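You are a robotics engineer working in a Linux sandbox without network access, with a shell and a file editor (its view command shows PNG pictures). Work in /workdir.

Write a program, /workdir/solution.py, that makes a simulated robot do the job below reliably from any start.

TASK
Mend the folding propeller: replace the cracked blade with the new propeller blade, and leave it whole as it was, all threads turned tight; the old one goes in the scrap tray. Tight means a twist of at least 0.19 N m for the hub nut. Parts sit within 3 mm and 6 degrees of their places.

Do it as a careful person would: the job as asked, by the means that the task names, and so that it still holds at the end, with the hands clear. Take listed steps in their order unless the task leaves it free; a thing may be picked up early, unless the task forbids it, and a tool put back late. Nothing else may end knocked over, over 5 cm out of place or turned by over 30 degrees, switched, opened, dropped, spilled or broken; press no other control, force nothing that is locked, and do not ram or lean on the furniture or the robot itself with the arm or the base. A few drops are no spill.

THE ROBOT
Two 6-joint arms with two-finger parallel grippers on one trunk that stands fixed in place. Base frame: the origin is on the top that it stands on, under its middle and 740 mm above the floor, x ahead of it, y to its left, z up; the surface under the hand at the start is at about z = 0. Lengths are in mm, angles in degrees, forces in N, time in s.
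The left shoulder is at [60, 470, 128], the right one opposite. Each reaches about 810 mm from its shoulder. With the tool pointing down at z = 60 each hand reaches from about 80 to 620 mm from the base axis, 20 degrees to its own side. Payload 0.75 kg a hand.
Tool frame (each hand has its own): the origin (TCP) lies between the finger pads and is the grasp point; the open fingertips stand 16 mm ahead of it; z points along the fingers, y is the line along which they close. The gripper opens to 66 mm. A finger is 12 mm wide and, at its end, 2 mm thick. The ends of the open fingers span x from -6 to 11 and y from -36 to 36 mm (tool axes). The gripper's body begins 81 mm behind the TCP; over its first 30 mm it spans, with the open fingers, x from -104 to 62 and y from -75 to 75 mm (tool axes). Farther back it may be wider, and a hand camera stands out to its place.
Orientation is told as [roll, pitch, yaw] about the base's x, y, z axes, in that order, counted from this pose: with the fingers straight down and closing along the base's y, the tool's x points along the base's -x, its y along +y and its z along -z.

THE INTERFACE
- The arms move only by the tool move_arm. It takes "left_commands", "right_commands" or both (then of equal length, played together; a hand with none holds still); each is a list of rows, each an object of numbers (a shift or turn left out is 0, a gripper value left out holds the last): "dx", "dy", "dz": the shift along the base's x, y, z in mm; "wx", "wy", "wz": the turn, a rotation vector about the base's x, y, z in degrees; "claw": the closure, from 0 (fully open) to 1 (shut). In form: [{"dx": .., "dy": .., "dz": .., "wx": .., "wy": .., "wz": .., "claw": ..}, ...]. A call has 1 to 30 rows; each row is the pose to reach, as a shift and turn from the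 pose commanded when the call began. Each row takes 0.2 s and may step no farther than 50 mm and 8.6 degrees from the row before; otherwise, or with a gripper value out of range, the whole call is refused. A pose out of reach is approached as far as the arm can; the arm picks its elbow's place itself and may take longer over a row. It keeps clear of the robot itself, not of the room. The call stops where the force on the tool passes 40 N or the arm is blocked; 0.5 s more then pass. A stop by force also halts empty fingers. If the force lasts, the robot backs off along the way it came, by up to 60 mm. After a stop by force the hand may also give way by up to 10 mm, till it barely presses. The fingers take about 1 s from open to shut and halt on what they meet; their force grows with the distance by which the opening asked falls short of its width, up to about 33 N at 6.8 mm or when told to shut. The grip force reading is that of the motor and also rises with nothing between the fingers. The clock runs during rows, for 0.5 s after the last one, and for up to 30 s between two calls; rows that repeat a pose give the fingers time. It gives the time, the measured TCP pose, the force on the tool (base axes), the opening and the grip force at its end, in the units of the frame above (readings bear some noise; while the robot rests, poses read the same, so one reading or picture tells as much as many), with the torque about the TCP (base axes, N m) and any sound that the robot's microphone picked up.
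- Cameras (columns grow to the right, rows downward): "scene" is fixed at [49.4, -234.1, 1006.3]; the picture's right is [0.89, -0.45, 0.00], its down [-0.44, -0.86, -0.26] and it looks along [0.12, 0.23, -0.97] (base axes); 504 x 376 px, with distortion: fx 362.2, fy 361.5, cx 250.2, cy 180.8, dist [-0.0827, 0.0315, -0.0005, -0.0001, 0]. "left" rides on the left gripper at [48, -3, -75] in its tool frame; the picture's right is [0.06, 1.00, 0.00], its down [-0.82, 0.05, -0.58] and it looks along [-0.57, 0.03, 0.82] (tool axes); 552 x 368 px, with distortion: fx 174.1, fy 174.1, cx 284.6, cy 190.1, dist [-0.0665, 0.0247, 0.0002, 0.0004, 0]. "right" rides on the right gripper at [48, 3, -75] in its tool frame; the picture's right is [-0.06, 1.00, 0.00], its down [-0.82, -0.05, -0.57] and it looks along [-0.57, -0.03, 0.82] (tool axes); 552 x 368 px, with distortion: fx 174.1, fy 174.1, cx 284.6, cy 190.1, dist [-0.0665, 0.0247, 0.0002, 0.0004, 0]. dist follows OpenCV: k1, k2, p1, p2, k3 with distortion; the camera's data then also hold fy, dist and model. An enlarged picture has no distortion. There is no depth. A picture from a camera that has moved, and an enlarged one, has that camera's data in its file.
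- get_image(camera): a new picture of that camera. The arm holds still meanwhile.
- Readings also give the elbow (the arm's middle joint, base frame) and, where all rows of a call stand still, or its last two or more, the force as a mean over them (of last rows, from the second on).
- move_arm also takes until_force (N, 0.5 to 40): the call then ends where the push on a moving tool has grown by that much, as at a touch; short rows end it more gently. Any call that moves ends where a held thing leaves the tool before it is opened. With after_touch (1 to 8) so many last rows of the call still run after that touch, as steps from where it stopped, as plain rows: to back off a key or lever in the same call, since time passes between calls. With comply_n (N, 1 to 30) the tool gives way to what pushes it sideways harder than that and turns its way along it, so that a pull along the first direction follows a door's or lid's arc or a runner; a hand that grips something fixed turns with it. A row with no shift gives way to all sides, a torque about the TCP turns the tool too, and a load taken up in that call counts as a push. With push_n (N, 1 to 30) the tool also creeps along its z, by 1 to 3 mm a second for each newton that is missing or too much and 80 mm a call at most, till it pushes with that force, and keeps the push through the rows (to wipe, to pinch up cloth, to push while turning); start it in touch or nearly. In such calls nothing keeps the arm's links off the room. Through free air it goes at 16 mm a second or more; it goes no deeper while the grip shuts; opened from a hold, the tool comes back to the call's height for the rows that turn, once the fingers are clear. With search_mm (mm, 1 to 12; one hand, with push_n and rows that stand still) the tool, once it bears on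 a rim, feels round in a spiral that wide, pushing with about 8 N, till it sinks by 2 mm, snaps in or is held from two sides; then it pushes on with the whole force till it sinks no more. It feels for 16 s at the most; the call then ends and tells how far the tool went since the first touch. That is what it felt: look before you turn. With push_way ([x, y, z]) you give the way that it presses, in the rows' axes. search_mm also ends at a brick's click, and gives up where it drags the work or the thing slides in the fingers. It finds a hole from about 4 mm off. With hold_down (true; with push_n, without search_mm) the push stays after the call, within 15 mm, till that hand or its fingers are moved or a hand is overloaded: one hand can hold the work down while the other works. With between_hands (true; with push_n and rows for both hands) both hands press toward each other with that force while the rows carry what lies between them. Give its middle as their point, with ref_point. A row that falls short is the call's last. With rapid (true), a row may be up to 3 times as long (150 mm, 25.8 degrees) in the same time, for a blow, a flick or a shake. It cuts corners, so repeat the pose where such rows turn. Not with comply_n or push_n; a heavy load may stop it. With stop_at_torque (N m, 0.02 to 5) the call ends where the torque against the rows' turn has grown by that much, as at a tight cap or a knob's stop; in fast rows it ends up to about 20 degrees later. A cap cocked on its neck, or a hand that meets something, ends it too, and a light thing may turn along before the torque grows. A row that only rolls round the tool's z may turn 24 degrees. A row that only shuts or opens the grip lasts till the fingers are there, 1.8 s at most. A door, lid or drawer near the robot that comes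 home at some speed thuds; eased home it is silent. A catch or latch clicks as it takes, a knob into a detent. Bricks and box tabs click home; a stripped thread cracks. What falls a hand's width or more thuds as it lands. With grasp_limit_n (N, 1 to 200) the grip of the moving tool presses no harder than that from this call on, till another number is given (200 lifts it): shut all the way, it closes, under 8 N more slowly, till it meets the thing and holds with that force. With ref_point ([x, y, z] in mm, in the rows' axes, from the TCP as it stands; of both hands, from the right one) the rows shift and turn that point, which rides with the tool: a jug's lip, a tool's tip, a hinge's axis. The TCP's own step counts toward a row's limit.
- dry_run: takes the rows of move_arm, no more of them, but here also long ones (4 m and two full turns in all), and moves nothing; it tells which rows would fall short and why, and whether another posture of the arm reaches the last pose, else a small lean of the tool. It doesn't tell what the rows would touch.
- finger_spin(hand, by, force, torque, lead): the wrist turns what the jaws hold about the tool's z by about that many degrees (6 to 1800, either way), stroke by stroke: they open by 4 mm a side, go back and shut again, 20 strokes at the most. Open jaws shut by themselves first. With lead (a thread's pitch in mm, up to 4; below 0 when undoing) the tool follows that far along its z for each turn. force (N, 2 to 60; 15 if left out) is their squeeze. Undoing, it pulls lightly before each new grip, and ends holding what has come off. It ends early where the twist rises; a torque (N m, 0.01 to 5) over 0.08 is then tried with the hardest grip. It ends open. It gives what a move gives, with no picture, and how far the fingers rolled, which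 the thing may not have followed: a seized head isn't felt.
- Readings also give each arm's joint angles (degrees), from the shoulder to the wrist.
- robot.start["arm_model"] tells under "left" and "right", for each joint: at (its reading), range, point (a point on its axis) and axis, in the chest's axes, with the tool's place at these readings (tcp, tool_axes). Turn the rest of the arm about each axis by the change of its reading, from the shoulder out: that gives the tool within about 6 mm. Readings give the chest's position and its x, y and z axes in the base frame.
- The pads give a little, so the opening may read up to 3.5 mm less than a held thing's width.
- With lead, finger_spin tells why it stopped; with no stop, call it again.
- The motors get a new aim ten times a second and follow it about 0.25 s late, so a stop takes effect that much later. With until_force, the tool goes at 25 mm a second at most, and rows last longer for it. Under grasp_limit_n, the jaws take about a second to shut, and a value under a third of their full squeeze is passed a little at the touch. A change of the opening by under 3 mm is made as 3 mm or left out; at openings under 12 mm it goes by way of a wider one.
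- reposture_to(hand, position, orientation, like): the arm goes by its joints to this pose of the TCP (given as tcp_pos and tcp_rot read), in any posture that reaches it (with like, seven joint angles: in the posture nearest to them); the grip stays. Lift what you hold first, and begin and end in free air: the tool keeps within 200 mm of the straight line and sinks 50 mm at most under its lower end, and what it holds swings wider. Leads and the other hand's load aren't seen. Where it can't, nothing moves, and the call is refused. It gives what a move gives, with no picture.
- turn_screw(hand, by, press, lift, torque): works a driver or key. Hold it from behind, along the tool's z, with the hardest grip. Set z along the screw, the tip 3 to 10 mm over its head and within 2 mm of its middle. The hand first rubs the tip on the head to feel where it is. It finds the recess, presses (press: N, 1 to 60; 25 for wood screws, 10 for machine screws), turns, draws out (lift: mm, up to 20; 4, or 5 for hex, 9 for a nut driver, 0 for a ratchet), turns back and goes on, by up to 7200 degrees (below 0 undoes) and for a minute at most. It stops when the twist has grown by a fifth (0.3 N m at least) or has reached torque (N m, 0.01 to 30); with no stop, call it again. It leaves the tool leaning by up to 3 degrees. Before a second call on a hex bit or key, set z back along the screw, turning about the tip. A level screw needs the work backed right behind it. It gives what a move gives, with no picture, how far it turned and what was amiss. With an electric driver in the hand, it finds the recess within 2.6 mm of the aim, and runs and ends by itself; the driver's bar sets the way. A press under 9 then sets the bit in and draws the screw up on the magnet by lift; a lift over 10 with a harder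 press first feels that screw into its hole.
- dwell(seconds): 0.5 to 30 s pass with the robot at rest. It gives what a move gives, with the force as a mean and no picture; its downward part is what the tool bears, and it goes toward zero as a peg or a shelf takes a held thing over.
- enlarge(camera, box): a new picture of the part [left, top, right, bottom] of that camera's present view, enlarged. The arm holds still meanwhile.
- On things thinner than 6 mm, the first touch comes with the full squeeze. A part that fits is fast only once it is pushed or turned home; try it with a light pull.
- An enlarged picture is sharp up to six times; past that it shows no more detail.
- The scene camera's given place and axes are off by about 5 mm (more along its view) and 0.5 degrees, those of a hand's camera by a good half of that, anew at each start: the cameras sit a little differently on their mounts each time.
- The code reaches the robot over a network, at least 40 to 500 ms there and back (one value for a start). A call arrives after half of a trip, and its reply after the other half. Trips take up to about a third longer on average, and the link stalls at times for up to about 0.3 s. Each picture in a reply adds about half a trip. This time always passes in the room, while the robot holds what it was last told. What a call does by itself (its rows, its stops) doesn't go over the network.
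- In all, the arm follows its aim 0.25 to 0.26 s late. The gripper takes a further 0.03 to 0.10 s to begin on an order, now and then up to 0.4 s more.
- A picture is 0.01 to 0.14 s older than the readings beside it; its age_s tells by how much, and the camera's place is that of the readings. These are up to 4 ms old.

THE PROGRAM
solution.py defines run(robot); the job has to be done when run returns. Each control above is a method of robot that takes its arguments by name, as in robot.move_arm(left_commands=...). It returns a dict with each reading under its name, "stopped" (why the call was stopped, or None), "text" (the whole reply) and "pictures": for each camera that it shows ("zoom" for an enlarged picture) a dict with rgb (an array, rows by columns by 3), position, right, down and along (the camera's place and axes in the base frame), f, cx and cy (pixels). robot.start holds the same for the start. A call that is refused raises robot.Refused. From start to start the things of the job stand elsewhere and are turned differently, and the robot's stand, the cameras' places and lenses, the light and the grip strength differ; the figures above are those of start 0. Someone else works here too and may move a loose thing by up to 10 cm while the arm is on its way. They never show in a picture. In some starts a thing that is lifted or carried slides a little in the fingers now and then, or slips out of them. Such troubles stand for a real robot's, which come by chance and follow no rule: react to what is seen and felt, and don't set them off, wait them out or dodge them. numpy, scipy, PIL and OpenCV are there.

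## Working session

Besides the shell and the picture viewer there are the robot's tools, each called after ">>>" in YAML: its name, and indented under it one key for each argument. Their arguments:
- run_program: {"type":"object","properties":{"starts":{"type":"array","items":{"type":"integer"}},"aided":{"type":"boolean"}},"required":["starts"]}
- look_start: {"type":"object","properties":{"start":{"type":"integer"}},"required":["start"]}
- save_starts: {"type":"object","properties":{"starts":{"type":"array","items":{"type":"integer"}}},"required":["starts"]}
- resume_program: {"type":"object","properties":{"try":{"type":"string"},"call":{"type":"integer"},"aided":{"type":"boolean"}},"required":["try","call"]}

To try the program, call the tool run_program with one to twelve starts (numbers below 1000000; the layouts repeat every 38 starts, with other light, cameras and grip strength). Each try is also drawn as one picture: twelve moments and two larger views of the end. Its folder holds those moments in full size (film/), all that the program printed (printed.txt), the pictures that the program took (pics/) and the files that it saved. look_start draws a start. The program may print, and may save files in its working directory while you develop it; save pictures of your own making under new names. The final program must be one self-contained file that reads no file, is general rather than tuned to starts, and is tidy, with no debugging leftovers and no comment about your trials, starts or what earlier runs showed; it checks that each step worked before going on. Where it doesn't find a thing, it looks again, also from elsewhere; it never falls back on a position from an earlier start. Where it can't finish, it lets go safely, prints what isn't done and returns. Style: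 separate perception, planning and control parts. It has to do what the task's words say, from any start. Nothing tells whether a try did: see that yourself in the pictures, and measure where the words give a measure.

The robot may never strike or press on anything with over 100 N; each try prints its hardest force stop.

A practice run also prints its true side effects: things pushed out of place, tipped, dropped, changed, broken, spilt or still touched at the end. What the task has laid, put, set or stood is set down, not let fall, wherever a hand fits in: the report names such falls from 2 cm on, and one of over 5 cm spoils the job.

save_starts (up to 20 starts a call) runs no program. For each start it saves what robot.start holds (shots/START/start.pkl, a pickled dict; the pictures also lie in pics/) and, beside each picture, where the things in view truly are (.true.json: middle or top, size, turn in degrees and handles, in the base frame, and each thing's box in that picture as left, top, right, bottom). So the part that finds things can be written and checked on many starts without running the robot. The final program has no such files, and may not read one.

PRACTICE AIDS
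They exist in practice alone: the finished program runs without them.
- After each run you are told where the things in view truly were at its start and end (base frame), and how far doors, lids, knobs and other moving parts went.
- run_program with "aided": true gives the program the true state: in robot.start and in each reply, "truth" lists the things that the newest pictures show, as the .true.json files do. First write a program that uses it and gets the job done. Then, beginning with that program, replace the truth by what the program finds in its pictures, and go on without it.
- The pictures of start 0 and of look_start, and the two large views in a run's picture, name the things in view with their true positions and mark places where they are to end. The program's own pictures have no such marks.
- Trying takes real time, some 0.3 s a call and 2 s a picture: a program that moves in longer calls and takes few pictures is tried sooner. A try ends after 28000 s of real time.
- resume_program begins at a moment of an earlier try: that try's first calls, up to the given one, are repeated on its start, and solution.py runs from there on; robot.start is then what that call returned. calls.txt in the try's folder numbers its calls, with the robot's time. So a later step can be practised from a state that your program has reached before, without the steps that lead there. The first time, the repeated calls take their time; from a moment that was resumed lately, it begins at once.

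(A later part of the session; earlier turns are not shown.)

View /tmp/m.png

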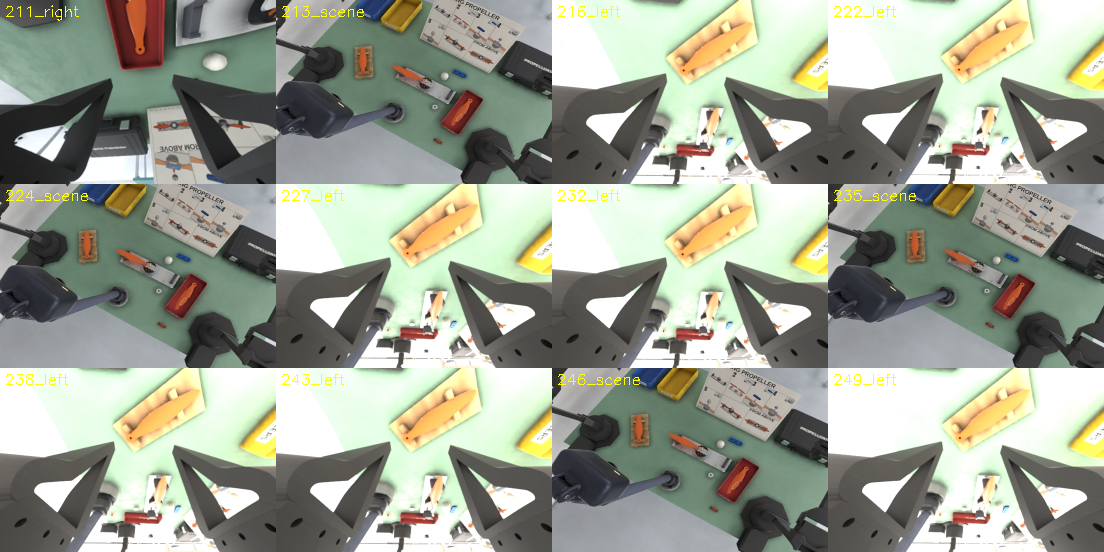

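```bash
cd /workdir && cat dev/p1_vision.py dev/p2_shapes.py
```

```text
# ============================================================================
# Perception: pictures, colours, and fitting a shape's outline to a picture
# ============================================================================

TABLE_COLOUR = np.array([122.0, 152.0, 132.0])


def ramp(value, low, high):
    return np.clip((value - low) / (high - low), 0, 1)


def chroma(rgb):
    logs = np.log(rgb + 6.0)
    return logs[..., 0] - logs[..., 1], logs[..., 2] - logs[..., 1]


def colours(rgb):
    """How well each pixel matches each of the job's materials, from 0 to 1. Glare is that of orange."""
    red, blue = chroma(rgb)
    light = rgb.max(-1)
    green = -red - blue
    bluish = ramp(blue - red, 0.45, 0.9) * ramp(blue, 0.05, 0.2)
    warm = ramp(-blue, 0.15, 0.3) * ramp(light, 60, 90)
    hue = -blue / np.maximum(red, 0.1)
    return {
        "table": ramp(green, 0.14, 0.24) * ramp(-red, 0.02, 0.1) * ramp(blue, 0.06, -0.02)
        * ramp(-blue, 0.5, 0.35) * ramp(light, 35, 55),
        "orange": warm * ramp(red, 0.28, 0.45) * ramp(red + blue, 0.55, 0.35),
        "glare": ramp(light, 170, 200) * ramp(red, 0.2, 0.3) * ramp(hue, 0.18, 0.28) * ramp(hue, 0.9, 0.7),
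        "wood": warm * ramp(red, 0.02, 0.1) * ramp(red, 0.45, 0.3) * ramp(-blue, 1.0, 0.75),
        "red": ramp(red, 0.45, 0.65) * ramp(red + blue, 0.35, 0.55) * ramp(light, 35, 55),
        "blue": bluish,
        "pale": ramp(np.hypot(red, blue), 0.3, 0.17) * ramp(green, 0.24, 0.14) * ramp(light, 75, 105),
        "dark": ramp(light, 100, 75) * (1 - bluish),
        "light": ramp(light, 85, 110),
    }


def camera_gain(picture):
    """The gains that take a camera's cast and exposure out, by the table top: the greenest large area in view."""
    few = cv2.blur(np.asarray(picture["rgb"], np.float32), (4, 4))[::4, ::4].reshape(-1, 3)
    red, blue = chroma(few)
    green = np.where((np.abs(red - blue) < 0.6) & (few[:, 1] > 50), -red - blue, -1)
    return TABLE_COLOUR / np.median(few[np.abs(green - np.percentile(green, 92)) < 0.06], 0)


def balanced(rgb):
    """The picture with what is left of cast and shade taken out, where enough of the table top is in it."""
    rgb = rgb.astype(np.float32)
    few = rgb[::4, ::4].reshape(-1, 3)
    red, blue = chroma(few)
    top = (red < -0.1) & (red > -0.45) & (blue < -0.03) & (blue > -0.35) & (few[:, 1] > 70)
    if top.mean() < 0.03:
        return rgb
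    gain = TABLE_COLOUR / np.median(few[top], 0)
    return rgb * (gain * np.clip(gain[1], 0.6, 1.4) / gain[1]).astype(np.float32)


class View:
    """One picture and its camera. 'camera' is the best known pose of that camera."""

    def __init__(self, picture, gain):
        axes = np.column_stack([picture["right"], picture["down"], picture["along"]])
        self.camera = pose(picture["position"], Rotation.from_matrix(axes).as_matrix())
        self.focal = np.array([picture["f"], picture.get("fy", picture["f"])], float)
        self.centre = np.array([picture["cx"], picture["cy"]], float)
        self.dist = np.array(picture.get("dist", np.zeros(5)), float)
        self.image = cv2.GaussianBlur(balanced(np.asarray(picture["rgb"]) * gain), (0, 0), 0.6)
        self.size = np.array(self.image.shape[1::-1])
        self.hidden = np.zeros(self.image.shape[:2], np.uint8)

    def pixels(self, points):
        local = carry(inverse(self.camera), points)
        xy = local[..., :2] / np.maximum(local[..., 2:], 1.0)
        x, y = xy[..., 0], xy[..., 1]
        r2 = np.minimum(x * x + y * y, 4.0)
        k1, k2, p1, p2, k3 = self.dist
        radial = 1 + r2 * (k1 + r2 * (k2 + r2 * k3))
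        bent = np.stack([x * radial + 2 * p1 * x * y + p2 * (r2 + 2 * x * x),
                         y * radial + p1 * (r2 + 2 * y * y) + 2 * p2 * x * y], -1)
        return bent * self.focal + self.centre

    def lookup(self, layer, pixels):
        flat = np.clip(pixels.reshape(-1, pixels.shape[-2], 2), -9, 9999).astype(np.float32)
        found = cv2.remap(layer, flat, None, cv2.INTER_LINEAR, borderMode=cv2.BORDER_REPLICATE)
        return found.reshape(pixels.shape[:-1] + layer.shape[2:])

    def shows(self, pixels):
        inside = np.all((pixels > 1) & (pixels < self.size - 2), -1)
        return inside & (self.lookup(self.hidden, pixels) == 0)

    def hide(self, pixels, margin=0):
        """Marks the convex patch round these pixels as covered by something nearer."""
        patch = cv2.convexHull(np.clip(pixels, -9999, 9999).round().astype(np.int32))
        cv2.fillConvexPoly(self.hidden, patch, 255)
        if margin:
            cv2.polylines(self.hidden, [patch], True, 255, int(2 * margin) + 1)

    def within(self, frame):
        """This view with its camera told in another frame."""
        view = copy.copy(self)
        view.camera = inverse(frame) @ self.camera
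        return view

    def without(self, points, margin=2.0):
        """This view with a convex body, and some millimetres round it, left out."""
        view = copy.copy(self)
        view.hidden = self.hidden.copy()
        view.hide(view.pixels(points), margin * view.scale(points.mean(0)))
        return view

    def scale(self, point):
        """Pixels to a millimetre at this point."""
        return self.focal[0] / max(carry(inverse(self.camera), point)[2], 40.0)


def ring(radius, z, centre=(0, 0), count=40):
    angle = np.arange(count) * 2 * np.pi / count
    return np.c_[centre[0] + radius * np.cos(angle), centre[1] + radius * np.sin(angle), np.full(count, z)]


def lathe(profile, centre=(0, 0)):
    return np.vstack([ring(radius, z, centre) for radius, z in profile])


def slab(length, width, heights, corner=0.0):
    arc = np.linspace(0, np.pi / 2, 6 if corner else 1)
    return np.array([(sx * (length / 2 - corner) + corner * np.cos(t),
                      sy * (width / 2 - corner) + corner * np.sin(t), z)
                     for k, (sx, sy) in enumerate([(1, 1), (-1, 1), (-1, -1), (1, -1)])
                     for t in arc + k * np.pi / 2 for z in heights])


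class Contour:
    """A line that parts one material (on its inner side) from others."""

    def __init__(self, vertices, inside, outside, step, keep=None, weight=1.0):
        self.vertices = np.asarray(vertices, float)
        self.inside, self.outside = inside.split(), outside.split()
        self.step, self.keep, self.weight = step, keep, weight
        self.place = pose()

    def at(self, place, weight=1.0):
        moved = copy.copy(self)
        moved.place, moved.weight = place @ self.place, self.weight * weight
        return moved

    def line(self, eye):
        return self.vertices

    def outline(self, eye):
        """Evenly spread points of the line as seen from eye, and its direction at each."""
        line = self.line(carry(inverse(self.place), eye))
        legs = np.diff(line, axis=0)
        ends = np.r_[0, np.cumsum(np.linalg.norm(legs, axis=1))]
        marks = np.arange(self.step / 2, ends[-1], self.step)
        leg = np.searchsorted(ends, marks, "right") - 1
        ways = unit(legs)[leg]
        points = line[leg] + ways * (marks - ends[leg])[:, None]
        kept = self.keep(points) if self.keep else slice(None)
        return carry(self.place, points[kept]), ways[kept] @ self.place[:3, :3].T


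class Solid(Contour):
    """The silhouette of a convex body."""

    def line(self, eye):
        rays = unit(self.vertices - eye)
        ahead = unit(rays.mean(0))
        for _ in range(40):
            widest = rays[np.argmin(rays @ ahead)]
            if widest @ ahead > 0.2:
                break
            ahead = unit(ahead + 0.2 * widest)
        side = unit(np.cross(ahead, X if abs(ahead[0]) < 0.8 else Y))
        flat = np.c_[rays @ side, rays @ np.cross(ahead, side)] / np.maximum(rays @ ahead, 0.01)[:, None]
        loop = cv2.convexHull((flat * 1000).astype(np.float32), returnPoints=False)[:, 0]
        return self.vertices[np.r_[loop, loop[0]]]


class Loft(Contour):
    """The silhouette of a long body, given as cross-sections along its x."""

    def line(self, eye):
        rays, (dy, dz) = self.vertices - eye, -eye[1:]
        angle = np.arctan2(dy * rays[..., 2] - dz * rays[..., 1], dy * rays[..., 1] + dz * rays[..., 2])
        k = np.arange(len(rays))
        return np.vstack([self.vertices[k, angle.argmax(1)], self.vertices[k, angle.argmin(1)][::-1]])


def find_edges(view, contour, place, reach):
    """Looks across a contour, up to reach pixels to either side, for its change of material.

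    Gives the contour's points in view, the pixels of the edges found, their normals and their weights."""
    points, ways = contour.outline(carry(inverse(place), view.camera[:3, 3]))
    at = view.pixels(carry(place, points))
    seen = view.shows(at) if len(at) else []
    if not np.any(seen):
        return np.zeros((0, 3)), np.zeros((0, 2)), np.zeros((0, 2)), np.zeros(0)
    points, at = points[seen], at[seen]
    way = unit(view.pixels(carry(place, points + 0.1 * ways[seen])) - at)
    normal = np.c_[way[:, 1], -way[:, 0]]
    steps = np.arange(-2 * round(reach) - 8, 2 * round(reach) + 9) / 2
    spots = at[:, None] + steps[None, :, None] * normal[:, None]
    rgb = sum(view.lookup(view.image, spots + k * way[:, None]) for k in (-0.8, 0, 0.8)) / 3
    kinds, shown = colours(rgb), view.shows(spots)
    inner = np.max([kinds[k] for k in contour.inside], 0) * shown
    outer = np.max([kinds[k] for k in contour.outside], 0) * shown * (1 - inner)
    slope = np.linalg.norm(np.gradient(rgb, axis=1), axis=-1)
    middle = np.arange(8, len(steps) - 8)
    fits = (inner[:, middle - 3] + inner[:, middle - 5]) * (outer[:, middle + 3] + outer[:, middle + 5]) / 4
    best = (fits * slope[:, middle] * np.exp(-0.5 * (steps[middle] / reach) ** 2)).argmax(1)
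    window = middle[best][:, None] + np.arange(-3, 4)
    peak = np.take_along_axis(slope, window, 1)
    sharp = peak[:, 3] / np.maximum(peak.max(1), 1e-6)
    weight = ramp(fits[np.arange(len(at)), best], 0.25, 0.6) * ramp(peak[:, 3], 1.5, 4) * ramp(sharp, 0.5, 0.8)
    peak = np.maximum(peak - 0.5 * peak.max(1, keepdims=True), 0) + 1e-9
    offset = (peak * steps[window]).sum(1) / peak.sum(1)
    return points, at + offset[:, None] * normal, normal, weight


Fit = namedtuple("Fit", "pose support count doubt")


def fit(views, shape, guess, spread, reach=6.0, start=None):
    """The pose near guess at which the shape's contours lie on the edges in the views.

    spread: how far the guess may be off, in three shifts and three turns. reach: how far to look, in mm, at first
    from the pose start. The result also tells the share and number of points that met an edge, and the doubt
    left in the pose."""
    spread = np.asarray(spread, float)
    step = np.zeros(6) if start is None else gap(start, guess)
    for stage in (1.0, 0.7, 0.45, 0.25, 0.1, 0.0, 0.0):
        place, edges = stepped(guess, step), []
        for view in views:
            width = float(np.clip(reach * stage * view.scale(place[:3, 3]), 2.0, 30.0))
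            found = [find_edges(view, contour, place, width) for contour in shape]
            trust = np.concatenate([np.full(len(f[0]), c.weight) for c, f in zip(shape, found)])
            noise = max(0.3 + view.focal[0] / 3000, width / 6)
            edges.append((view, noise, trust, *map(np.concatenate, zip(*found))))
        weight = np.concatenate([e[-1] for e in edges])
        trust = np.concatenate([e[2] for e in edges])

        def misses(trial):
            moved = stepped(guess, trial)
            return np.concatenate([((view.pixels(carry(moved, points)) - spots) * normals).sum(1) / noise
                                   for view, noise, _, points, spots, normals, _ in edges])

        for _ in range(4):
            miss = misses(step)
            slopes = np.array([(misses(step + 0.01 * axis) - miss) / 0.01 for axis in np.eye(6)]).T
            share = 0.25 * weight * trust / (1 + miss ** 2)
            stiffness = slopes.T @ (slopes * share[:, None]) + np.diag(spread ** -2.0)
            step = step - np.linalg.solve(stiffness, slopes.T @ (share * miss) + step / spread ** 2)
    met = int(np.sum((weight > 0.3) & (np.abs(misses(step)) < 2.5)))
    return Fit(stepped(guess, step), met / max(len(weight), 1), met, np.sqrt(np.diag(np.linalg.inv(stiffness))))


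def top_view(view, z, middle, radius, cell):
    """The colours on the level z round a point as maps (rows along x), and the cells' places."""
    offsets = np.arange(-round(radius / cell), round(radius / cell) + 1) * cell
    xs, ys = np.meshgrid(middle[0] + offsets, middle[1] + offsets, indexing="ij")
    points = np.stack([xs, ys, np.full_like(xs, z)], -1)
    spots = view.pixels(points)
    local = carry(inverse(view.camera), points)
    shown = view.shows(spots) & (local[..., 2] > 0.45 * np.linalg.norm(local, axis=-1))
    maps = {k: v * shown for k, v in colours(view.lookup(view.image, spots)).items()}
    return {**maps, "shown": shown}, points


def stencils(outlines, yaws, half, cell):
    """A footprint drawn on a map's grid, once for each yaw."""
    for yaw in yaws:
        inside = np.zeros((2 * half + 1,) * 2, np.uint8)
        for outline in outlines:
            corners = carry(flat_pose((0, 0, 0), yaw), outline)[:, 1::-1] / cell + half
            cv2.fillPoly(inside, [np.round(corners * 16).astype(np.int32)], 1, shift=4)
        yield inside


def search(view, material, ground, outlines, z, middle, radius, yaws, cell=2.5, allowed=None):
    """The three best level poses, with their scores, at which a footprint is of a material and has ground round it.

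    A part of the footprint may be out of view or behind something dark, such as an arm. allowed(points) tells
    where the thing can be."""
    half = int(max(np.linalg.norm(o[:, :2], axis=1).max() for o in outlines) / cell) + 6
    maps, points = top_view(view, z, middle, radius + half * cell, cell)
    paint, floor = (np.max([maps[k] for k in kinds.split()], 0) for kinds in (material, ground))
    clear = np.max([maps["shown"] - maps["dark"], paint, floor], 0)

    def share(layer, patch):
        patch = (patch / patch.sum()).astype(np.float32)
        met, seen = (cv2.matchTemplate(m.astype(np.float32), patch, cv2.TM_CCORR) for m in (layer, clear))
        return met / (0.3 + 0.7 * np.maximum(seen, 0.4))

    scores = np.array([share(paint, inside) * share(floor, cv2.dilate(inside, disc(5)) - cv2.dilate(inside, disc(2)))
                       for inside in stencils(outlines, yaws, half, cell)])
    if allowed:
        scores *= allowed(points[half:-half, half:-half])
    found = []
    for _ in range(3):
        k, row, column = np.unravel_index(scores.argmax(), scores.shape)
        found.append((float(scores[k, row, column]), flat_pose(points[row + half, column + half], yaws[k])))
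        near = max(half // 3, 4)
        scores[:, max(row - near, 0):row + near + 1, max(column - near, 0):column + near + 1] = -1
    return found


def disc(radius):
    return cv2.getStructuringElement(cv2.MORPH_ELLIPSE, (2 * radius + 1,) * 2)


# ============================================================================
# Perception: the shapes of the things. The stand's origin is on the table under
# the shaft, its y along the blades; a part's origin is under its middle (a
# blade's under its hole), with x along the part.
# ============================================================================

PIN_OFFSET, PIN_TOP, SHAFT_TOP = 26.0, 60.0, 86.0
BLADE_SEAT, BAR_SEAT, NUT_SEAT = 45.0, 53.0, 62.0
THREAD_START, THREAD_PITCH = 69.1, 1.25
REST_HEIGHT, TRAY_FLOOR, TRAY_RIM = 24.0, 4.0, 28.0
BLADE_MIDDLE, BLADE_LENGTH, ROOT_MIDDLE = 77.0, 164.0, 4 * Z

BLADE_SECTIONS = [(12, 8.4, 8), (20, 8.7, 8), (28, 10.9, 6), (38, 14.2, 3), (50, 16.8, 1.4), (62, 18.2, 1.2),
                  (74, 18.9, 1), (86, 17.9, 1), (100, 16.8, 1), (115, 14.6, 1), (130, 12.6, 1), (142, 10.1, 0.8),
                  (152, 7.7, 0.6), (159, 4.8, 0.5), (163.5, 1.4, 0.5)]
WING_BODY = np.array([[(x, -half, 0), (x, half, 0), (x, half, top), (x, -half, top)]
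                      for x, half, top in BLADE_SECTIONS])
ROOT_BODY = lathe([(10.45, 0), (10.45, 8)])
BAR_BODY = slab(73.6, 24, (0, 9), 6.0)
NUT_BODY = lathe([(13, 0), (13, 14.5)])
SPINNER_BODY = lathe([(17.97, 0), (17.97, 25.5), (17.3, 29.4), (15.4, 33.4), (13.1, 37), (11, 40), (8, 42.5), (1, 46)])
TRAY_BODY = slab(230, 100, (0, TRAY_RIM), 6.0)
TRAY_WALLS = [wall * side for wall in (slab(230, 4, [TRAY_RIM]) + 48 * Y, slab(4, 100, [TRAY_RIM]) + 113 * X)
              for side in (1, (-1, -1, 1))]
STAND_BODY = slab(80, 390, (0, 55))
STAND_BLOCKS = [slab(80, 300, [7]), ring(31, BLADE_SEAT), ring(4, SHAFT_TOP)]
STAND_BLOCKS += [block * side for block in (slab(48, 20, [BLADE_SEAT]) + 131 * Y, ring(3, PIN_TOP) + PIN_OFFSET * Y)
                 for side in (1, (1, -1, 1))]
BLADE_FOOTPRINT = np.vstack([WING_BODY[:, 0], WING_BODY[::-1, 1], ring(10.45, 0, count=12)[2:11]])

ANYTHING = "table pale wood red dark blue orange"


def other_than(material):
    return " ".join(kind for kind in ANYTHING.split() if kind not in material)


WING = [Loft(WING_BODY, "orange glare", other_than("orange"), 2.0)]
BLADE = WING + [Solid(ROOT_BODY, "orange", other_than("orange"), 0.6, keep=lambda p: p[:, 0] < 6)]
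INVERTED_BLADE = [contour.at(pose(2 * ROOT_MIDDLE, turn(180 * X))) for contour in BLADE]
BAR = [Solid(BAR_BODY, "blue", other_than("blue"), 1.0)]
KNURL = np.array([ring(12.15 if k % 2 else 13.05, 14.1, count=48)[k % 48] for k in range(48, -1, -1)])
NUT = [Contour(KNURL, "pale", other_than("pale"), 0.62),
       Solid(ring(4.25, 14.5), other_than("pale"), "pale", 0.7)]
NUT_FROM_SIDE = [Solid(lathe([(12.8, 4), (12.8, 14.5)]), "pale", other_than("pale"), 0.7),
                 Solid(lathe([(7.8, 0), (7.8, 4)]), "pale", other_than("pale"), 0.7, keep=lambda p: p[:, 2] < 3.5)]
SPINNER = [Solid(SPINNER_BODY, "pale", other_than("pale"), 1.0)]
TRAY = [Solid(TRAY_BODY, "red", "table pale", 3.0)]

PLATE = [Solid(slab(79.7, 300, [6.6]), "pale", "table", 3.0)]
MOTOR = [Solid(lathe([(30.8, 28), (30.8, 36)]), "dark", "pale table", 1.5, keep=lambda p: abs(p[:, 0]) > 17)]
MOTOR += [Solid(carry(flat_pose((0, 0, 39), angle), slab(10, 6, [0]) + 21 * X), "orange", "dark", 1.2,
                keep=lambda p: abs(p[:, 0]) > 16) for angle in (15, 45, 135, 165, 195, 225, 315, 345)]

BLADE_SEATS = [flat_pose((0, side * PIN_OFFSET, BLADE_SEAT), side * 90) for side in (1, -1)]
STAND = PLATE + MOTOR + [WING[0].at(seat, 0.25) for seat in BLADE_SEATS]

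# A finger's silhouette, in the tool's frame with the jaws shut.
FINGER_EDGE = np.array([(11.8, 13.65, -4), (9.0, 1.4, 16), (9.0, 0, 16), (-1.2, 0, 16), (-8.45, 2.0, -4)])
PAD, FINGERTIP = np.array([3.5, 0.0, 14.0]), np.array([4.0, 0.0, 16.0])


def finger_edges(opening):
    edge = FINGER_EDGE + opening / 2 * Y
    return edge[::-1], edge * (1, -1, 1)


class Part:
    """A loose part: how it looks, how it is gripped, and where it was last known to be.

    bodies are convex and together cover it; it is found by its footprint at the height 'sight'. It looks the
    same after a turn by 'period' (0: any turn). It goes onto a pin or shaft that ends at the height 'tip'; its
    hole meets that end with its underside at the height 'mouth'. 'toppled' is how it lies on its side."""

    def __init__(self, name, material, shape, bodies, footprint, sight, period, width, grip,
                 tip=SHAFT_TOP, recess=0.0, toppled=None):
        self.name, self.material, self.shape, self.bodies = name, material, shape, bodies
        self.footprint, self.sight, self.period, self.toppled = footprint, sight, period, toppled
        self.width, self.grip, self.tip, self.mouth = width, np.array(grip, float), tip, tip - recess
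        self.points, self.is_blade = np.vstack(bodies), shape is BLADE
        self.seat = self.pose = None
        self.mounted = self.lost = self.fallen = False

    @property
    def inverted(self):
        return self.shape is INVERTED_BLADE

    def on_side(self, place):
        return tilt_of(place) > 50

    def fit(self, views, guess, spread, reach):
        """Fits the part's shape to the views. A round part keeps the guess's turn about its axis."""
        if self.period:
            return fit(views, self.shape, guess, spread, reach)
        if self.shape is not NUT:
            best = fit(views, self.shape, guess, spread, reach)
        elif unit(carry(inverse(guess), views[0].camera[:3, 3]))[2] < 0.5:
            best = fit(views, NUT_FROM_SIDE, guess, spread, reach)
        else:
            best = max((fit(views, NUT, guess @ flat_pose((0, 0, 0), twist), [*spread[:5], 4], reach)
                        for twist in (0, 5, 10)), key=lambda found: found.count)
        return best._replace(pose=best.pose @ flat_pose((0, 0, 0), -yaw_of(inverse(guess) @ best.pose)))


def blade(name):
    bodies = [ROOT_BODY, WING_BODY[:3].reshape(-1, 3), WING_BODY[2:].reshape(-1, 3)]
    return Part(name, "orange glare", BLADE, bodies, BLADE_FOOTPRINT, 3, 360, 18.0, (20.5, 0, 17.5), PIN_TOP)


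def hub_parts():
    return (Part("clamp bar", "blue", BAR, [BAR_BODY], slab(74, 24, [0], 6), 8, 180, 24.0, (3, 0, 18),
                 toppled=pose(12 * Z, turn(90 * X)) @ pose(-4.5 * Z)),
            Part("hub nut", "pale", NUT, [NUT_BODY], ring(12, 0), 14, 0, 25.5, (1, 0, 19.5),
                 toppled=pose(13 * Z, turn(90 * Y)) @ pose(-7.25 * Z)),
            Part("spinner", "pale", SPINNER, [SPINNER_BODY], ring(19, 0), 24, 0, 36.0, (2.5, 0, 26), recess=18,
                 toppled=pose(18.4 * Z, turn(114 * Y)) @ pose(-23 * Z)))
```

```bash
cd /workdir && cat dev/p3_find.py dev/off.py dev/dbg.py
```

```text
# ============================================================================
# Perception: finding things
# ============================================================================

WORK_AREA, TRAY_AREA = ((230.0, 0.0), 480.0), ((230.0, 0.0), 560.0)


def find_stand(view, middle, radius, yaws):
    """The stand's pose, found by the blades on it and borne out by its own edges; None if it is not seen."""
    footprints = [carry(seat, BLADE_FOOTPRINT) for seat in BLADE_SEATS]
    guesses = search(view, "orange", "pale table blue dark red", footprints, BLADE_SEAT, middle, radius, yaws)
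    found = max((fit([view], STAND, on_table(guess), [15, 15, 3, 1, 1, 4], 14) for _, guess in guesses),
                key=lambda found: found.count)
    log('find stand', [round(g[0], 2) for g in guesses], six(found.pose), found.support, found.count)  #DBG
    return on_table(found.pose) if found.count > 240 else None


def fit_stand(views, shape, expected, guess=None):
    """Where the stand seems to be in a hand's views: close to where it is expected, or else farther off.

    Its long edges alone would fit anywhere along it, so a poor fit is tried again from other places on that line."""
    near, far = ([3, 3, 3, 1, 1, 1], 5), ([15, 15, 15, 4, 4, 4], 14)
    trials = [(expected, *near), (expected, *far)] if guess is None else [(guess, *far)]
    trials += [(trials[0][0] @ pose(along * Y), *far) for along in (12, -12, 24, -24)]
    fits = []
    for trial in trials:
        fits.append(fit(views, shape, *trial))
        log('   trial', gap(fits[-1].pose, expected), fits[-1].support, fits[-1].count) if len(fits) > 1 else 0  #DBG
        if fits[-1].support > 0.53 and fits[-1].count >= 70:
            return fits[-1]
    return max(fits, key=lambda found: found.count)


def sightings(view, part, middle, radius, allowed, fallen):
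    """The fits of a part to a view, near a point. A part that has fallen may lie on anything, and anyhow."""
    levels, ground = [TRAY_FLOOR, REST_HEIGHT] if part.is_blade else [0.0], "table wood red"
    if fallen:
        levels, ground = [TRAY_FLOOR, REST_HEIGHT, BLADE_SEAT] if part.period else [2.0], other_than(part.material)
    yaws, cell = np.arange(0, part.period or 1, 4.0), 2.5 if part.period else 1.5
    guesses = [(score, shifted(place, -part.sight * Z)) for z in levels
               for score, place in search(view, part.material, ground, [part.footprint], z + part.sight,
                                          middle, radius, yaws, cell, allowed)]
    guesses.sort(key=lambda guess: -guess[0])
    log('find', part.name, [round(g[0], 2) for g in guesses])  #DBG
    guesses = [guess for score, guess in guesses[:4] if score > max(0.3, 0.75 * guesses[0][0])]
    if part.is_blade:
        guesses += [guess @ flat_pose((2 * BLADE_MIDDLE, 0, 0), 180) for guess in guesses]
    fits = [part.fit([view], guess, [8, 8, 4, 1, 1, 5], 8) for guess in guesses]
    if fallen and not any(found.support > 0.88 for found in fits):
        fits += [part.fit([view], guess, [10, 10, 15 if part.period else 3, 10, 15, 6], 12) for guess in guesses]
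    if fallen and part.toppled is not None:
        fits += [part.fit([view], on_table(guess) @ flat_pose((0, 0, 0), yaw) @ part.toppled, [8, 8, 2, 2, 2, 20], 8)
                 for guess in guesses for yaw in ([0] if part.period else range(0, 360, 45))]
    for f in fits: f.support > 0.35 and log('   fit', six(f.pose), tilt_of(f.pose), f.support, f.count)  #DBG
    return [found for found in fits if found.support > (0.4 if part.period else 0.62)]


def find_in_fingers(views, part, held):
    """A held part's pose in the tool's frame, or None. A turn in the fingers counts only where it is plainly seen."""
    found = part.fit(views, held, [3, 1, 3, 1, 4 if part.period else 1.5, 1], 5)
    if found.doubt[4] > max(0.45, abs(gap(found.pose, held)[4]) / 5):
        log('   unsure', gap(found.pose, held), found.support, found.doubt[4])  #DBG
        found = part.fit(views, held, [3, 1, 3, 0.3, 0.3, 0.3], 5)
    if found.support < 0.3:
        swung = [pose(PAD, turn(angle * Y)) @ pose(-PAD) @ held for angle in range(-48, 49, 12)]
        turned = max((part.fit(views, guess, [4, 1, 4, 2, 6, 3], 7) for guess in swung), key=lambda found: found.count)
        log('   swung', six(turned.pose), turned.support, turned.count, turned.doubt, 'was', found.support, found.count)  #DBG
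        if turned.support > 0.45 and turned.count > 2 * found.count:
            found = turned
    log('load', part.name, six(found.pose), gap(found.pose, held), found.support, found.count, found.doubt); keep('load', views[-1], (part.shape, found.pose)); truth(part.name)  #DBG
    return found.pose if found.support > 0.2 else None


def find_tray(view, middle, radius):
    """The scrap tray's pose, with x along it; None unless a side and an end of it are seen."""
    cell, half, yaws = 4.0, 33, np.arange(0, 180, 3.0)
    maps, points = top_view(view, TRAY_RIM - 4, middle, radius + half * cell, cell)
    evidence = (maps["red"] - maps["table"]).astype(np.float32)
    scores = np.array([cv2.matchTemplate(evidence, inside.astype(np.float32), cv2.TM_CCORR) / inside.sum()
                       for inside in stencils([slab(230, 100, [0])], yaws, half, cell)])
    k, row, column = np.unravel_index(scores.argmax(), scores.shape)
    guess = on_table(flat_pose(points[row + half, column + half], yaws[k]))
    found = fit([view], TRAY, guess, [10, 10, 2, 1, 1, 4], 14)
    log('tray', scores.max(), six(guess), six(found.pose), found.support, found.count, found.doubt); keep('tray', view, (TRAY, found.pose))  #DBG
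    if scores.max() < 0.15 or found.support < 0.4 or found.doubt[:2].max() > 4:
        return None
    return on_table(found.pose)


def blemish(view, place):
    """The share of a blade's outer half that is not plain orange; 0 if too little of it is in view."""
    spots = np.array([(x, y, 1) for x in np.arange(70, 150, 0.5)
                      for y in np.linspace(-0.7, 0.7, 25) * np.interp(x, *np.array(BLADE_SECTIONS).T[:2])])
    pixels = view.pixels(carry(place, spots))
    rgb = view.lookup(view.image, pixels)
    kinds = colours(rgb)
    seen = view.shows(pixels) & (kinds["dark"] < 0.5)
    if seen.mean() < 0.6:
        return 0.0
    red = chroma(rgb[seen])[0]
    return float(np.mean(red < 0.72 * np.median(red)))


def wing_lies_at(view, place):
    """Whether a blade's wing points the way of this pose, and is not swung about its pin."""
    found = fit([view], WING, place, [1, 1, 2, 1, 2, 4], 8)
    log('wing', gap(found.pose, place), found.support, found.count); keep('wing', view, (WING, found.pose))  #DBG
    return found.support > 0.15 and abs(gap(found.pose, place)[5]) < 4


def uprightness(views, place):
    """From the side, a blade's wing is level with its root's underside: above 0 if that is so, below if upside down."""
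    upright, flipped = (fit(views, shape, place, [8, 8, 8, 6, 6, 5], 12) for shape in (BLADE, INVERTED_BLADE))
    log('uprightness', upright.support, upright.count, flipped.support, flipped.count); keep('side', views[-1], (BLADE, upright.pose) if upright.count > flipped.count else (INVERTED_BLADE, flipped.pose)); truth('propeller')  #DBG
    return (upright.count - flipped.count) / max(upright.count, flipped.count, 100)


class Room:
    """A map of the table: where it is bare, and where something tall may stand."""

    CELL = 5.0

    def __init__(self, views, stand, columns):
        layers, points = zip(*[top_view(view, 0, *WORK_AREA, self.CELL) for view in views])
        self.corner, self.columns = points[0][0, 0, :2], columns

        def seen(kinds):
            found = np.max([maps[kind] for maps in layers for kind in kinds.split()], 0) > 0.4
            return cv2.morphologyEx(found.astype(np.uint8), cv2.MORPH_CLOSE, disc(1))

        on_stand = np.all(np.abs(carry(inverse(stand), points[0])[..., :2]) < STAND_BODY.max(0)[:2], -1)
        low = cv2.morphologyEx(seen("table red wood orange glare") | on_stand, cv2.MORPH_OPEN, disc(3))
        self.bare, self.depth = (cv2.distanceTransform(layer, cv2.DIST_L2, 5) * self.CELL
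                                 for layer in (seen("table") & ~on_stand, 1 - low))

    def cells(self, points):
        return np.round((points[..., :2] - self.corner) / self.CELL).astype(int)

    def lookup(self, layer, points):
        cells = np.clip(self.cells(points), 0, len(layer) - 1)
        return layer[cells[..., 0], cells[..., 1]]

    def space(self, points):
        """How far the table is bare round each point."""
        return self.lookup(self.bare, points)

    def is_low(self, points):
        return self.lookup(self.depth, points) < 10

    def relief(self, bodies):
        """A map of how high these convex bodies reach."""
        layer = np.zeros_like(self.bare)
        for body in sorted(bodies, key=lambda body: body[:, 2].max()):
            cv2.fillConvexPoly(layer, cv2.convexHull(self.cells(body)[:, ::-1].astype(np.int32)), body[:, 2].max())
        return layer

    def clash(self, relief, points):
        """How deep the points reach into the things of a relief."""
        tops = self.lookup(relief, points)
        return float(np.max(np.where(tops > 0, np.maximum(tops - points[..., 2], 0), 0)))

    def into_robot(self, points, wide=False):
        """How deep the points reach into the robot's own columns, or into a wide berth round them."""
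        return max(0.0, *(radius + wide * berth - np.linalg.norm(points[..., :2] - middle[:2], axis=-1).min()
                          for middle, radius, berth in self.columns))

    def intrusion(self, points):
        """How deep the points reach into the robot's own columns, or over things that may be tall."""
        depth = self.lookup(self.depth, points) - 0.25 * points[..., 2]
        return float(max(depth.max(), 2 * self.into_robot(points, wide=True)))


class Bench:
    """What is known of the table and of the things on it."""

    def __init__(self):
        self.stand = self.tray = self.room = None
        self.good, self.cracked, self.new = map(blade, ("good blade", "cracked blade", "new blade"))
        self.bar, self.nut, self.spinner = hub_parts()
        self.parts = self.good, self.cracked, self.new, self.bar, self.nut, self.spinner

    def mount(self, part, height=None):
        """Notes that a part is on its pin or shaft: seated, or else at this height."""
        part.pose = self.stand @ (part.seat if height is None else at_height(part.seat, height))
        part.mounted = True

    def set_stand(self, place):
        """Notes where the stand is, with the propeller as it was found on it."""
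        self.stand = place
        for part in (self.good, self.cracked, self.bar, self.nut, self.spinner):
            self.mount(part)

    def landmarks(self):
        """The stand's shape, with the parts that are on it."""
        return PLATE + MOTOR + [part.shape[0].at(inverse(self.stand) @ part.pose, 0.25) for part in self.parts
                                if part.mounted and part.period]

    def others(self, part):
        return [other for other in self.parts if other is not part and other.pose is not None]

    def space(self, points, part):
        """How far it is from each point to the nearest thing on the table, this part aside."""
        space = self.room.space(points)
        for other in self.others(part):
            spans = points[:, None, :2] - carry(other.pose, other.footprint)[:, :2]
            space = np.minimum(space, np.linalg.norm(spans, axis=-1).min(1))
        return space

    def relief(self, part):
        """A map of how high the job's things reach, this part aside."""
        things = [(self.stand, STAND_BLOCKS)] + [(other.pose, other.bodies) for other in self.others(part)]
        if self.tray is not None:
            things.append((self.tray, TRAY_WALLS))
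        return self.room.relief([carry(place, body) for place, bodies in things for body in bodies])

    def without_its_like(self, view, part):
        for other in self.others(part):
            if other.material == part.material:
                view = view.without(carry(other.pose, other.points), 4)
        return view

    def find(self, view, part, middle, radius, fallen=False):
        """A part's pose in a view, leaving out the things that it could be mixed up with."""
        view = self.without_its_like(view, part)
        if not fallen:
            view = view.without(carry(self.stand, STAND_BODY), 0)
        elif part.material == "pale":
            view = view.without(carry(self.stand, STAND_BLOCKS[0]), 2)
        fits = sightings(view, part, middle, radius, None if part.is_blade else self.room.is_low, fallen)
        if not fits:
            keep('find', view); truth(part.name.split()[-1])  #DBG
            return None
        relief = self.relief(part)

        def rating(found):
            points = carry(found.pose, part.points)
            flat = part.period and not part.on_side(found.pose)
            underside = carry(found.pose, part.footprint)[:, 2].mean() if flat else points[:, 2].min()
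            afloat = fallen and underside > self.room.lookup(relief, points).max() + 6
            return found.support ** 2 * found.count * (0.4 if afloat else 1.0)

        keep('find', view, (part.shape, max(fits, key=rating).pose)); truth(part.name.split()[-1])  #DBG
        return max(fits, key=rating).pose


def in_tray(tray, place):
    """Whether a blade at this pose lies within the tray's walls."""
    inside = np.abs(carry(inverse(tray) @ place, BLADE_FOOTPRINT)).max(0)
    return bool(np.all(inside < TRAY_BODY.max(0)))
# offline replay: python3 off.py RUN LASTCALL  (needs a debug build in /tmp/offsol.py)
import sys,os,subprocess
run_,last=sys.argv[1],int(sys.argv[2])
src=''.join(open('/workdir/dev/'+f).read() for f in 'p0_geom.py p1_vision.py p2_shapes.py p3_find.py p4_arm.py p5_plan.py p6_skills.py p7_job.py dbg.py'.split())
src+=f"\nREPLAY=({run_!r},{last})\n"+''.join(open('/workdir/dev/'+f).read() for f in sys.argv[3:])
D='/tmp/off/'+run_; os.makedirs(D,exist_ok=True); os.chdir(D); os.system('rm -rf '+D+'/*')
open('sol.py','w').write(src); sys.path.insert(0,'.')
import sol
class R:
    start=None
    class Refused(Exception): pass
    def __getattr__(s,n): raise SystemExit
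sol.run(R())
import pickle, os, glob, json, time, traceback
np.set_printoptions(precision=2, suppress=True, linewidth=170)
_LOG=open('log.txt','w'); _N=[0]; _REC=[]; _L=[None]; _T=[0.0]
REPLAY=None
KEEP=True
def log(*a):
    _LOG.write(f"#{_N[0]} "+' '.join(f'{x:.2f}' if isinstance(x,(float,np.floating)) else str(x) for x in a)+'\n'); _LOG.flush()
def six(p):
    R=p[:3,:3]
    if R[2,2]<0: R=R@FINGERS_DOWN
    return np.r_[p[:3,3],Rotation.from_matrix(R).as_euler('xyz',degrees=True)]
def _pack(r):
    r=dict(r); r['pictures']={k:{**v,'rgb':cv2.imencode('.png',np.asarray(v['rgb'],np.uint8))[1].tobytes()} for k,v in (r.get('pictures') or {}).items()}
    return r
def _unpack(r):
    r=dict(r); r['pictures']={k:{**v,'rgb':cv2.imdecode(np.frombuffer(v['rgb'],np.uint8),1)} for k,v in (r.get('pictures') or {}).items()}
    return r
class Rec:
    def __init__(self,robot):
        self.robot=robot; self.old=[]; self.Refused=robot.Refused
        self.start=robot.start
        if REPLAY:
            old=pickle.load(open(f'/workdir/runs/{REPLAY[0]}/rec.pkl','rb'))
            self.start=_unpack(old[0][2]); self.old=old[1:REPLAY[1]+1]
        _REC.append(('start',{},_pack(self.start))); _L[0]=self.start
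    def __getattr__(self,name):
        def f(**kw):
            if self.old:
                n,k,r=self.old.pop(0); assert n==name,(n,name,_N[0])
                r=_unpack(r)
            else:
                try: r=getattr(self.robot,name)(**kw)
                except self.Refused as e:
                    log('REFUSED',name,e); raise
            _N[0]+=1; _L[0]=r; _REC.append((name,kw,_pack(r))); _T[0]=r.get('time',_T[0])
            if r.get('stopped'): log('STOPPED',name,r['stopped'][:110])
            for l in r['text'].split('\n'):
                if l.startswith('heard'): log(l)
            return r
        return f
def st(a,tag=''):
    log(tag,a.side,six(a.pose),'F',a.reading('force'),'T',a.reading('torque'),'w',a.opening,'g',a.reading('grasp_force'),'t',_T[0])
def truth(*names):
    for t in _L[0].get('truth') or []:
        if 'centre' in t and any(n in t['name'] for n in names): log('   truth',t['name'],t['centre'],t['yaw'],t['tilt'])
def extra(r): log('   text:',' | '.join(l for l in r['text'].split('\n') if not l.startswith(('left','right','chest','time'))))
def keep(tag,view,*items):
    if not KEEP: return
    im=np.clip(view.image,0,255).astype(np.uint8)[:,:,::-1].copy()
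    im[view.hidden>0]=im[view.hidden>0]*0.7+np.array([40,0,0])
    v=copy.copy(view); v.image=np.clip(v.image,0,255).astype(np.uint8)
    if KEEP==2 or KEEP is True: pickle.dump((v.__dict__,[p for s,p in items]),open(f'v{_N[0]:03d}_{tag}.pkl','wb'))
    for shape,place in items:
        for c in shape:
            pts=c.outline(carry(inverse(place),view.camera[:3,3]))[0]
            if len(pts):
                for u in view.pixels(carry(place,pts))[::2]:
                    if abs(u).max()<2000: cv2.circle(im,tuple(np.round(u*8).astype(int)),5,(255,0,255),-1,cv2.LINE_AA,3)
    cv2.imwrite(f'v{_N[0]:03d}_{tag}.png',im)
def done(): pickle.dump(_REC,open('rec.pkl','wb'))

_run=run
def run(robot):
    try: _run(robot)
    except Exception:
        log(traceback.format_exc()); print(traceback.format_exc())
    finally: done()
```

```bash
cd /workdir && sed -n 1,250p dev/p6_skills.py
```

```text
# ============================================================================
# Control: what a hand can do
# ============================================================================

HUB_OUTLINE = lathe([(33, 38), (14, 85)])
FINGERTIPS = np.array([(-1.2, 0, 16), (9.0, 0, 16)])
PLAIN = 0.12
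GAUGE_SPOTS, SURVEY_HEIGHT = [(0, 70), (50, 70), (0, 150), (50, 190)], 185.0
LIGHT_GRIP, STROKE = 8.0, 143.0
DOUBLE_STROKE_LEAD = 2 * STROKE / 360 * THREAD_PITCH
# Twists as the wrist reads them, in N m; its own friction adds about 0.05.
SNUG_TWIST, ENOUGH_TWIST, FULL_TWIST = 0.16, 0.29, 0.34


class Hand(Arm):
    """An arm with its camera at the bench. 'load' is the part that it holds, 'held' that part's pose in the tool.

    'has_view' tells whether the camera sees the load, and sees past it."""

    def __init__(self, link, side, bench):
        super().__init__(link, side)
        self.bench, self.load, self.held, self.has_view = bench, None, None, True
        self.home_yaw = -90.0 * self.sign
        self.rest_pose = tool_pose((330, 470 * self.sign, 270))

    # --- Seeing ---

    def see(self, *close):
        """A wide view, and an enlarged one of each set of points."""
        wide = self.look()
        views = [wide] + [self.link.look_closer(self.side, wide, points) for points in close]
        for view in views:
            self.hide_fingers(view)
        return views

    def gauge_camera(self):
        """Measures how the camera sits on the hand, from a spot where nothing dark lies behind the fingers."""
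        fits = []
        for x, y in GAUGE_SPOTS:
            self.travel(within_reach(self, self.over_stand(x, y * self.sign, SURVEY_HEIGHT)))
            fits.append(self.fit_fingers())
            if fits[-1].support > 0.85:
                break
        found = max(fits, key=lambda found: found.support)
        if found.support < 0.5:
            raise Trouble(f"the {self.side} hand does not see its fingers")
        self.mount = inverse(found.pose) @ self.mount

    def blemish_at(self, place, wide):
        """How blemished the blade at this pose in a wide view is, by an enlarged one."""
        close = self.link.look_closer(self.side, wide, carry(place, WING_BODY[4:].reshape(-1, 3)))
        self.hide_fingers(close)
        log('blemish', blemish(close, place)); keep('wing', close, ([], place))  #DBG
        return blemish(close, place)

    def past_load(self, view):
        for body in self.load.bodies if self.load else []:
            view = view.without(carry(self.load_pose, body))
        return view

    def take_bearing(self, views, guess=None):
        """Corrects the hand's pose, and the views' cameras, by the stand's landmarks."""
        stand = self.bench.stand
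        found = fit_stand([self.past_load(view) for view in views], self.bench.landmarks(), stand, guess)
        log('bearing', gap(stand @ inverse(found.pose) @ self.pose, self.pose), found.support, found.count, found.doubt); keep('bearing', self.past_load(views[-1]), (self.bench.landmarks(), found.pose))  #DBG
        if found.count < 70 or found.support < 0.3:
            self.has_view = False
            raise Trouble(f"the {self.side} hand does not see the stand")
        correction = stand @ inverse(found.pose)
        self.set_true_pose(correction @ self.pose)
        for view in views:
            view.camera = correction @ view.camera

    @property
    def load_pose(self):
        return self.pose @ self.held

    def has_grip(self):
        return abs(self.opening - self.load.width) < 4.0

    def check_grip(self):
        if not self.has_grip():
            raise Trouble(f"the {self.load.name} is not in the fingers")

    def measure_load(self, views):
        self.check_grip()
        held = find_in_fingers([view.within(self.pose) for view in views], self.load, self.held)
        if held is None:
            self.has_view = False
            raise Trouble(f"the {self.load.name} is not seen in the fingers")
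        self.held = held

    def load_outline(self):
        return carry(self.load_pose, self.load.bodies[0])

    def study_hub(self):
        """Takes a close bearing at the hub, and measures the load if there is one."""
        outline = carry(self.bench.stand, HUB_OUTLINE)
        views = self.see(np.vstack([outline, self.load_outline()]) if self.load else outline)
        if self.load:
            self.measure_load(views)
        self.take_bearing(views)
        return views

    def measure_seat(self, part, views, *heights):
        """A part's pose on the stand, if it is on its pin or shaft near one of these heights; else None."""
        seat = self.bench.stand @ part.seat
        fits = [part.fit(views, at_height(seat, height), [0.3, 0.3, 4, 0.7, 0.7, 2], 5) for height in heights]
        found = max(fits, key=lambda found: found.count)
        log('seat', part.name, heights, gap(found.pose, at_height(seat, 0)), found.support, found.count); keep('seat', views[-1], (part.shape, found.pose))  #DBG
        if found.support < 0.2 or norm(gap(found.pose, seat)[:2]) > 2.5:
            return None
        return None if part.is_blade and not wing_lies_at(views[0], at_height(seat, found.pose[2, 3])) else found.pose

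    def spot(self, part):
        """Finds a part below the hand, near where it was. Tells whether it has kept its place."""
        part.lost, view = True, self.see()[0]
        if part.fallen and norm(gap(part.pose, self.bench.stand)[:2]) < 150:
            with suppress(Trouble):
                self.take_bearing([view])
        found = self.bench.find(view, part, part.pose[:3, 3], 170 if part.is_blade else 130, part.fallen)
        if found is None:
            raise Trouble(f"the {part.name} is not where it was")
        was, part.pose, part.lost = part.pose, facing(part, found, yaw_of(part.pose)), False
        return norm(gap(part.pose, was)[:2]) < 20 and norm(gap(part.pose, was)[3:]) < 15

    def look_over(self, part):
        self.open_to(FULL_OPENING)
        middle = carry(part.pose, part.points.mean(0))
        self.travel(aloft(self, tool_pose((*middle[:2], CARRY_HEIGHT + 20), self.home_yaw)))
        self.spot(part)

    def see_which_way_up(self, part):
        """Looks at a loose blade from its sides, till it is plain which way up it lies."""
        self.open_to(FULL_OPENING)
        evidence = 0.0
        for tool in plan_side_views(self, self.bench, part):
            self.travel(tool)
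            close = self.see(carry(part.pose, 1.1 * part.points - 10 * X))[1]
            evidence += uprightness([self.bench.without_its_like(close, part)], part.pose)
            if abs(evidence) > PLAIN:
                break
        part.shape = INVERTED_BLADE if evidence < -PLAIN else BLADE

    def look_on_stand(self, part):
        """Tells whether a part is on its pin or shaft, and notes how high."""
        self.open_to(FULL_OPENING)
        self.travel(within_reach(self, self.over_stand(0, part.seat[1, 3], CARRY_HEIGHT + 10)))
        self.take_bearing(self.see())
        views = self.study_hub()
        place = self.measure_seat(part, views, *np.arange(part.seat[2, 3], part.mouth, 6.0))
        if place is None or place[2, 3] > part.mouth:
            return False
        if part.period:
            miss = gap(part.fit(views, place, [4, 4, 8, 8, 8, 4], 10).pose, self.bench.stand @ part.seat)
            log('on stand', miss)  #DBG
            if norm(miss[:2]) > 2.5 or norm(miss[3:]) > 4:
                return False
        self.bench.mount(part, max(place[2, 3], part.seat[2, 3]))
        return True

    # --- Going about ---

    def travel(self, goal):
        """Rises clear of the things on the table, goes over the goal by the clearest way, and sinks to it."""
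        start = self.pose
        if norm(gap(goal, start)[:2]) < 15 and norm(gap(goal, start)[3:]) < 20:
            return self.move(goal, pace=12)
        ends = aloft(self, start), aloft(self, goal)
        route = plan_route(self, self.bench.room, *ends, self.load_points())[1] if self.bench.room else ends[1:]
        self.move(ends[0], *route, goal)

    def load_points(self):
        return carry(self.held, self.load.points[::6]) if self.load else np.zeros((0, 3))

    def retire(self):
        if norm(gap(self.rest_pose, self.pose)[:3]) > 40:
            self.travel(self.rest_pose)

    def over_stand(self, x, y, z):
        return self.bench.stand @ tool_pose((x, y, z), self.home_yaw)

    def come_free(self):
        """After a trouble: keeps a load that is free and firmly held, else opens; then rises."""
        part = self.load
        if part and (part.mounted or not self.has_grip()):
            self.load, part.lost, part.fallen = None, True, True
            part.pose = self.pose @ self.held
        self.anchor()
        if not self.load and self.opening < FULL_OPENING - 4:
            self.open_to(max(self.opening, part.width if part else 0) + 14)
        clear = aloft(self, self.pose)
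        if norm(gap(clear, self.pose)[:3]) > 5:
            self.move(clear, pace=4, free=False)
            self.anchor()

    # --- Taking and leaving ---

    def grasp(self, part, grip):
        """Comes down on a part from close above and shuts the fingers on it."""
        goal = part.pose @ grip
        self.move(shifted(goal, 12 * Z), pace=10)
        self.settle(shifted(goal, 12 * Z), 1.5, angle=1.0, tries=2)
        self.move(goal, pace=4)
        self.settle(goal, 1.0, angle=1.0, tries=4)
        self.close_on(part)

    def close_on(self, part):
        self.send([self.slack_aim()])
        self.load, self.held, self.has_view = part, inverse(self.pose) @ part.pose, True
        self.shut()
        self.held = inverse(self.pose) @ part.pose
        self.held[1, 3] = 0.0
        st(self, 'shut on ' + part.name)  #DBG
        self.check_grip()

    def release(self):
        """Opens the fingers round the load, and notes where it was left."""
        part = self.load
        part.pose, self.load = self.load_pose, None
        self.send([self.slack_aim()])
        self.open_to(part.width + 16)
        self.move(shifted(self.pose, 35 * Z), pace=8)

    def take_from_stand(self, part, grip):
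        self.open_to(part.width + 18)
        above = shifted(part.pose @ grip, 32 * Z)
        self.travel(at_height(above, max(above[2, 3], CARRY_HEIGHT)))
        self.take_bearing(self.see())
        self.move(above, pace=12)
        self.study_hub()
        self.grasp(part, grip)
        self.lift_off()

    def lift_off(self):
        """Draws the load straight up, off its pin or shaft."""
        part = self.load
        self.move(shifted(self.pose, (part.tip + 9 - self.load_pose[2, 3]) * Z), pace=3, free=False)
        st(self, 'lifted')  #DBG
        part.mounted = False
        self.study_hub()
        if self.load_pose[2, 3] < part.tip - 2:
            raise Trouble(f"the {part.name} did not come off")

    def take_from_table(self, part, grip):
        """Takes a loose part, unless it turns out to lie elsewhere; then it only notes the new place."""
        self.open_to(FULL_OPENING)
        self.travel(shifted(part.pose @ grip, 65 * Z))
```

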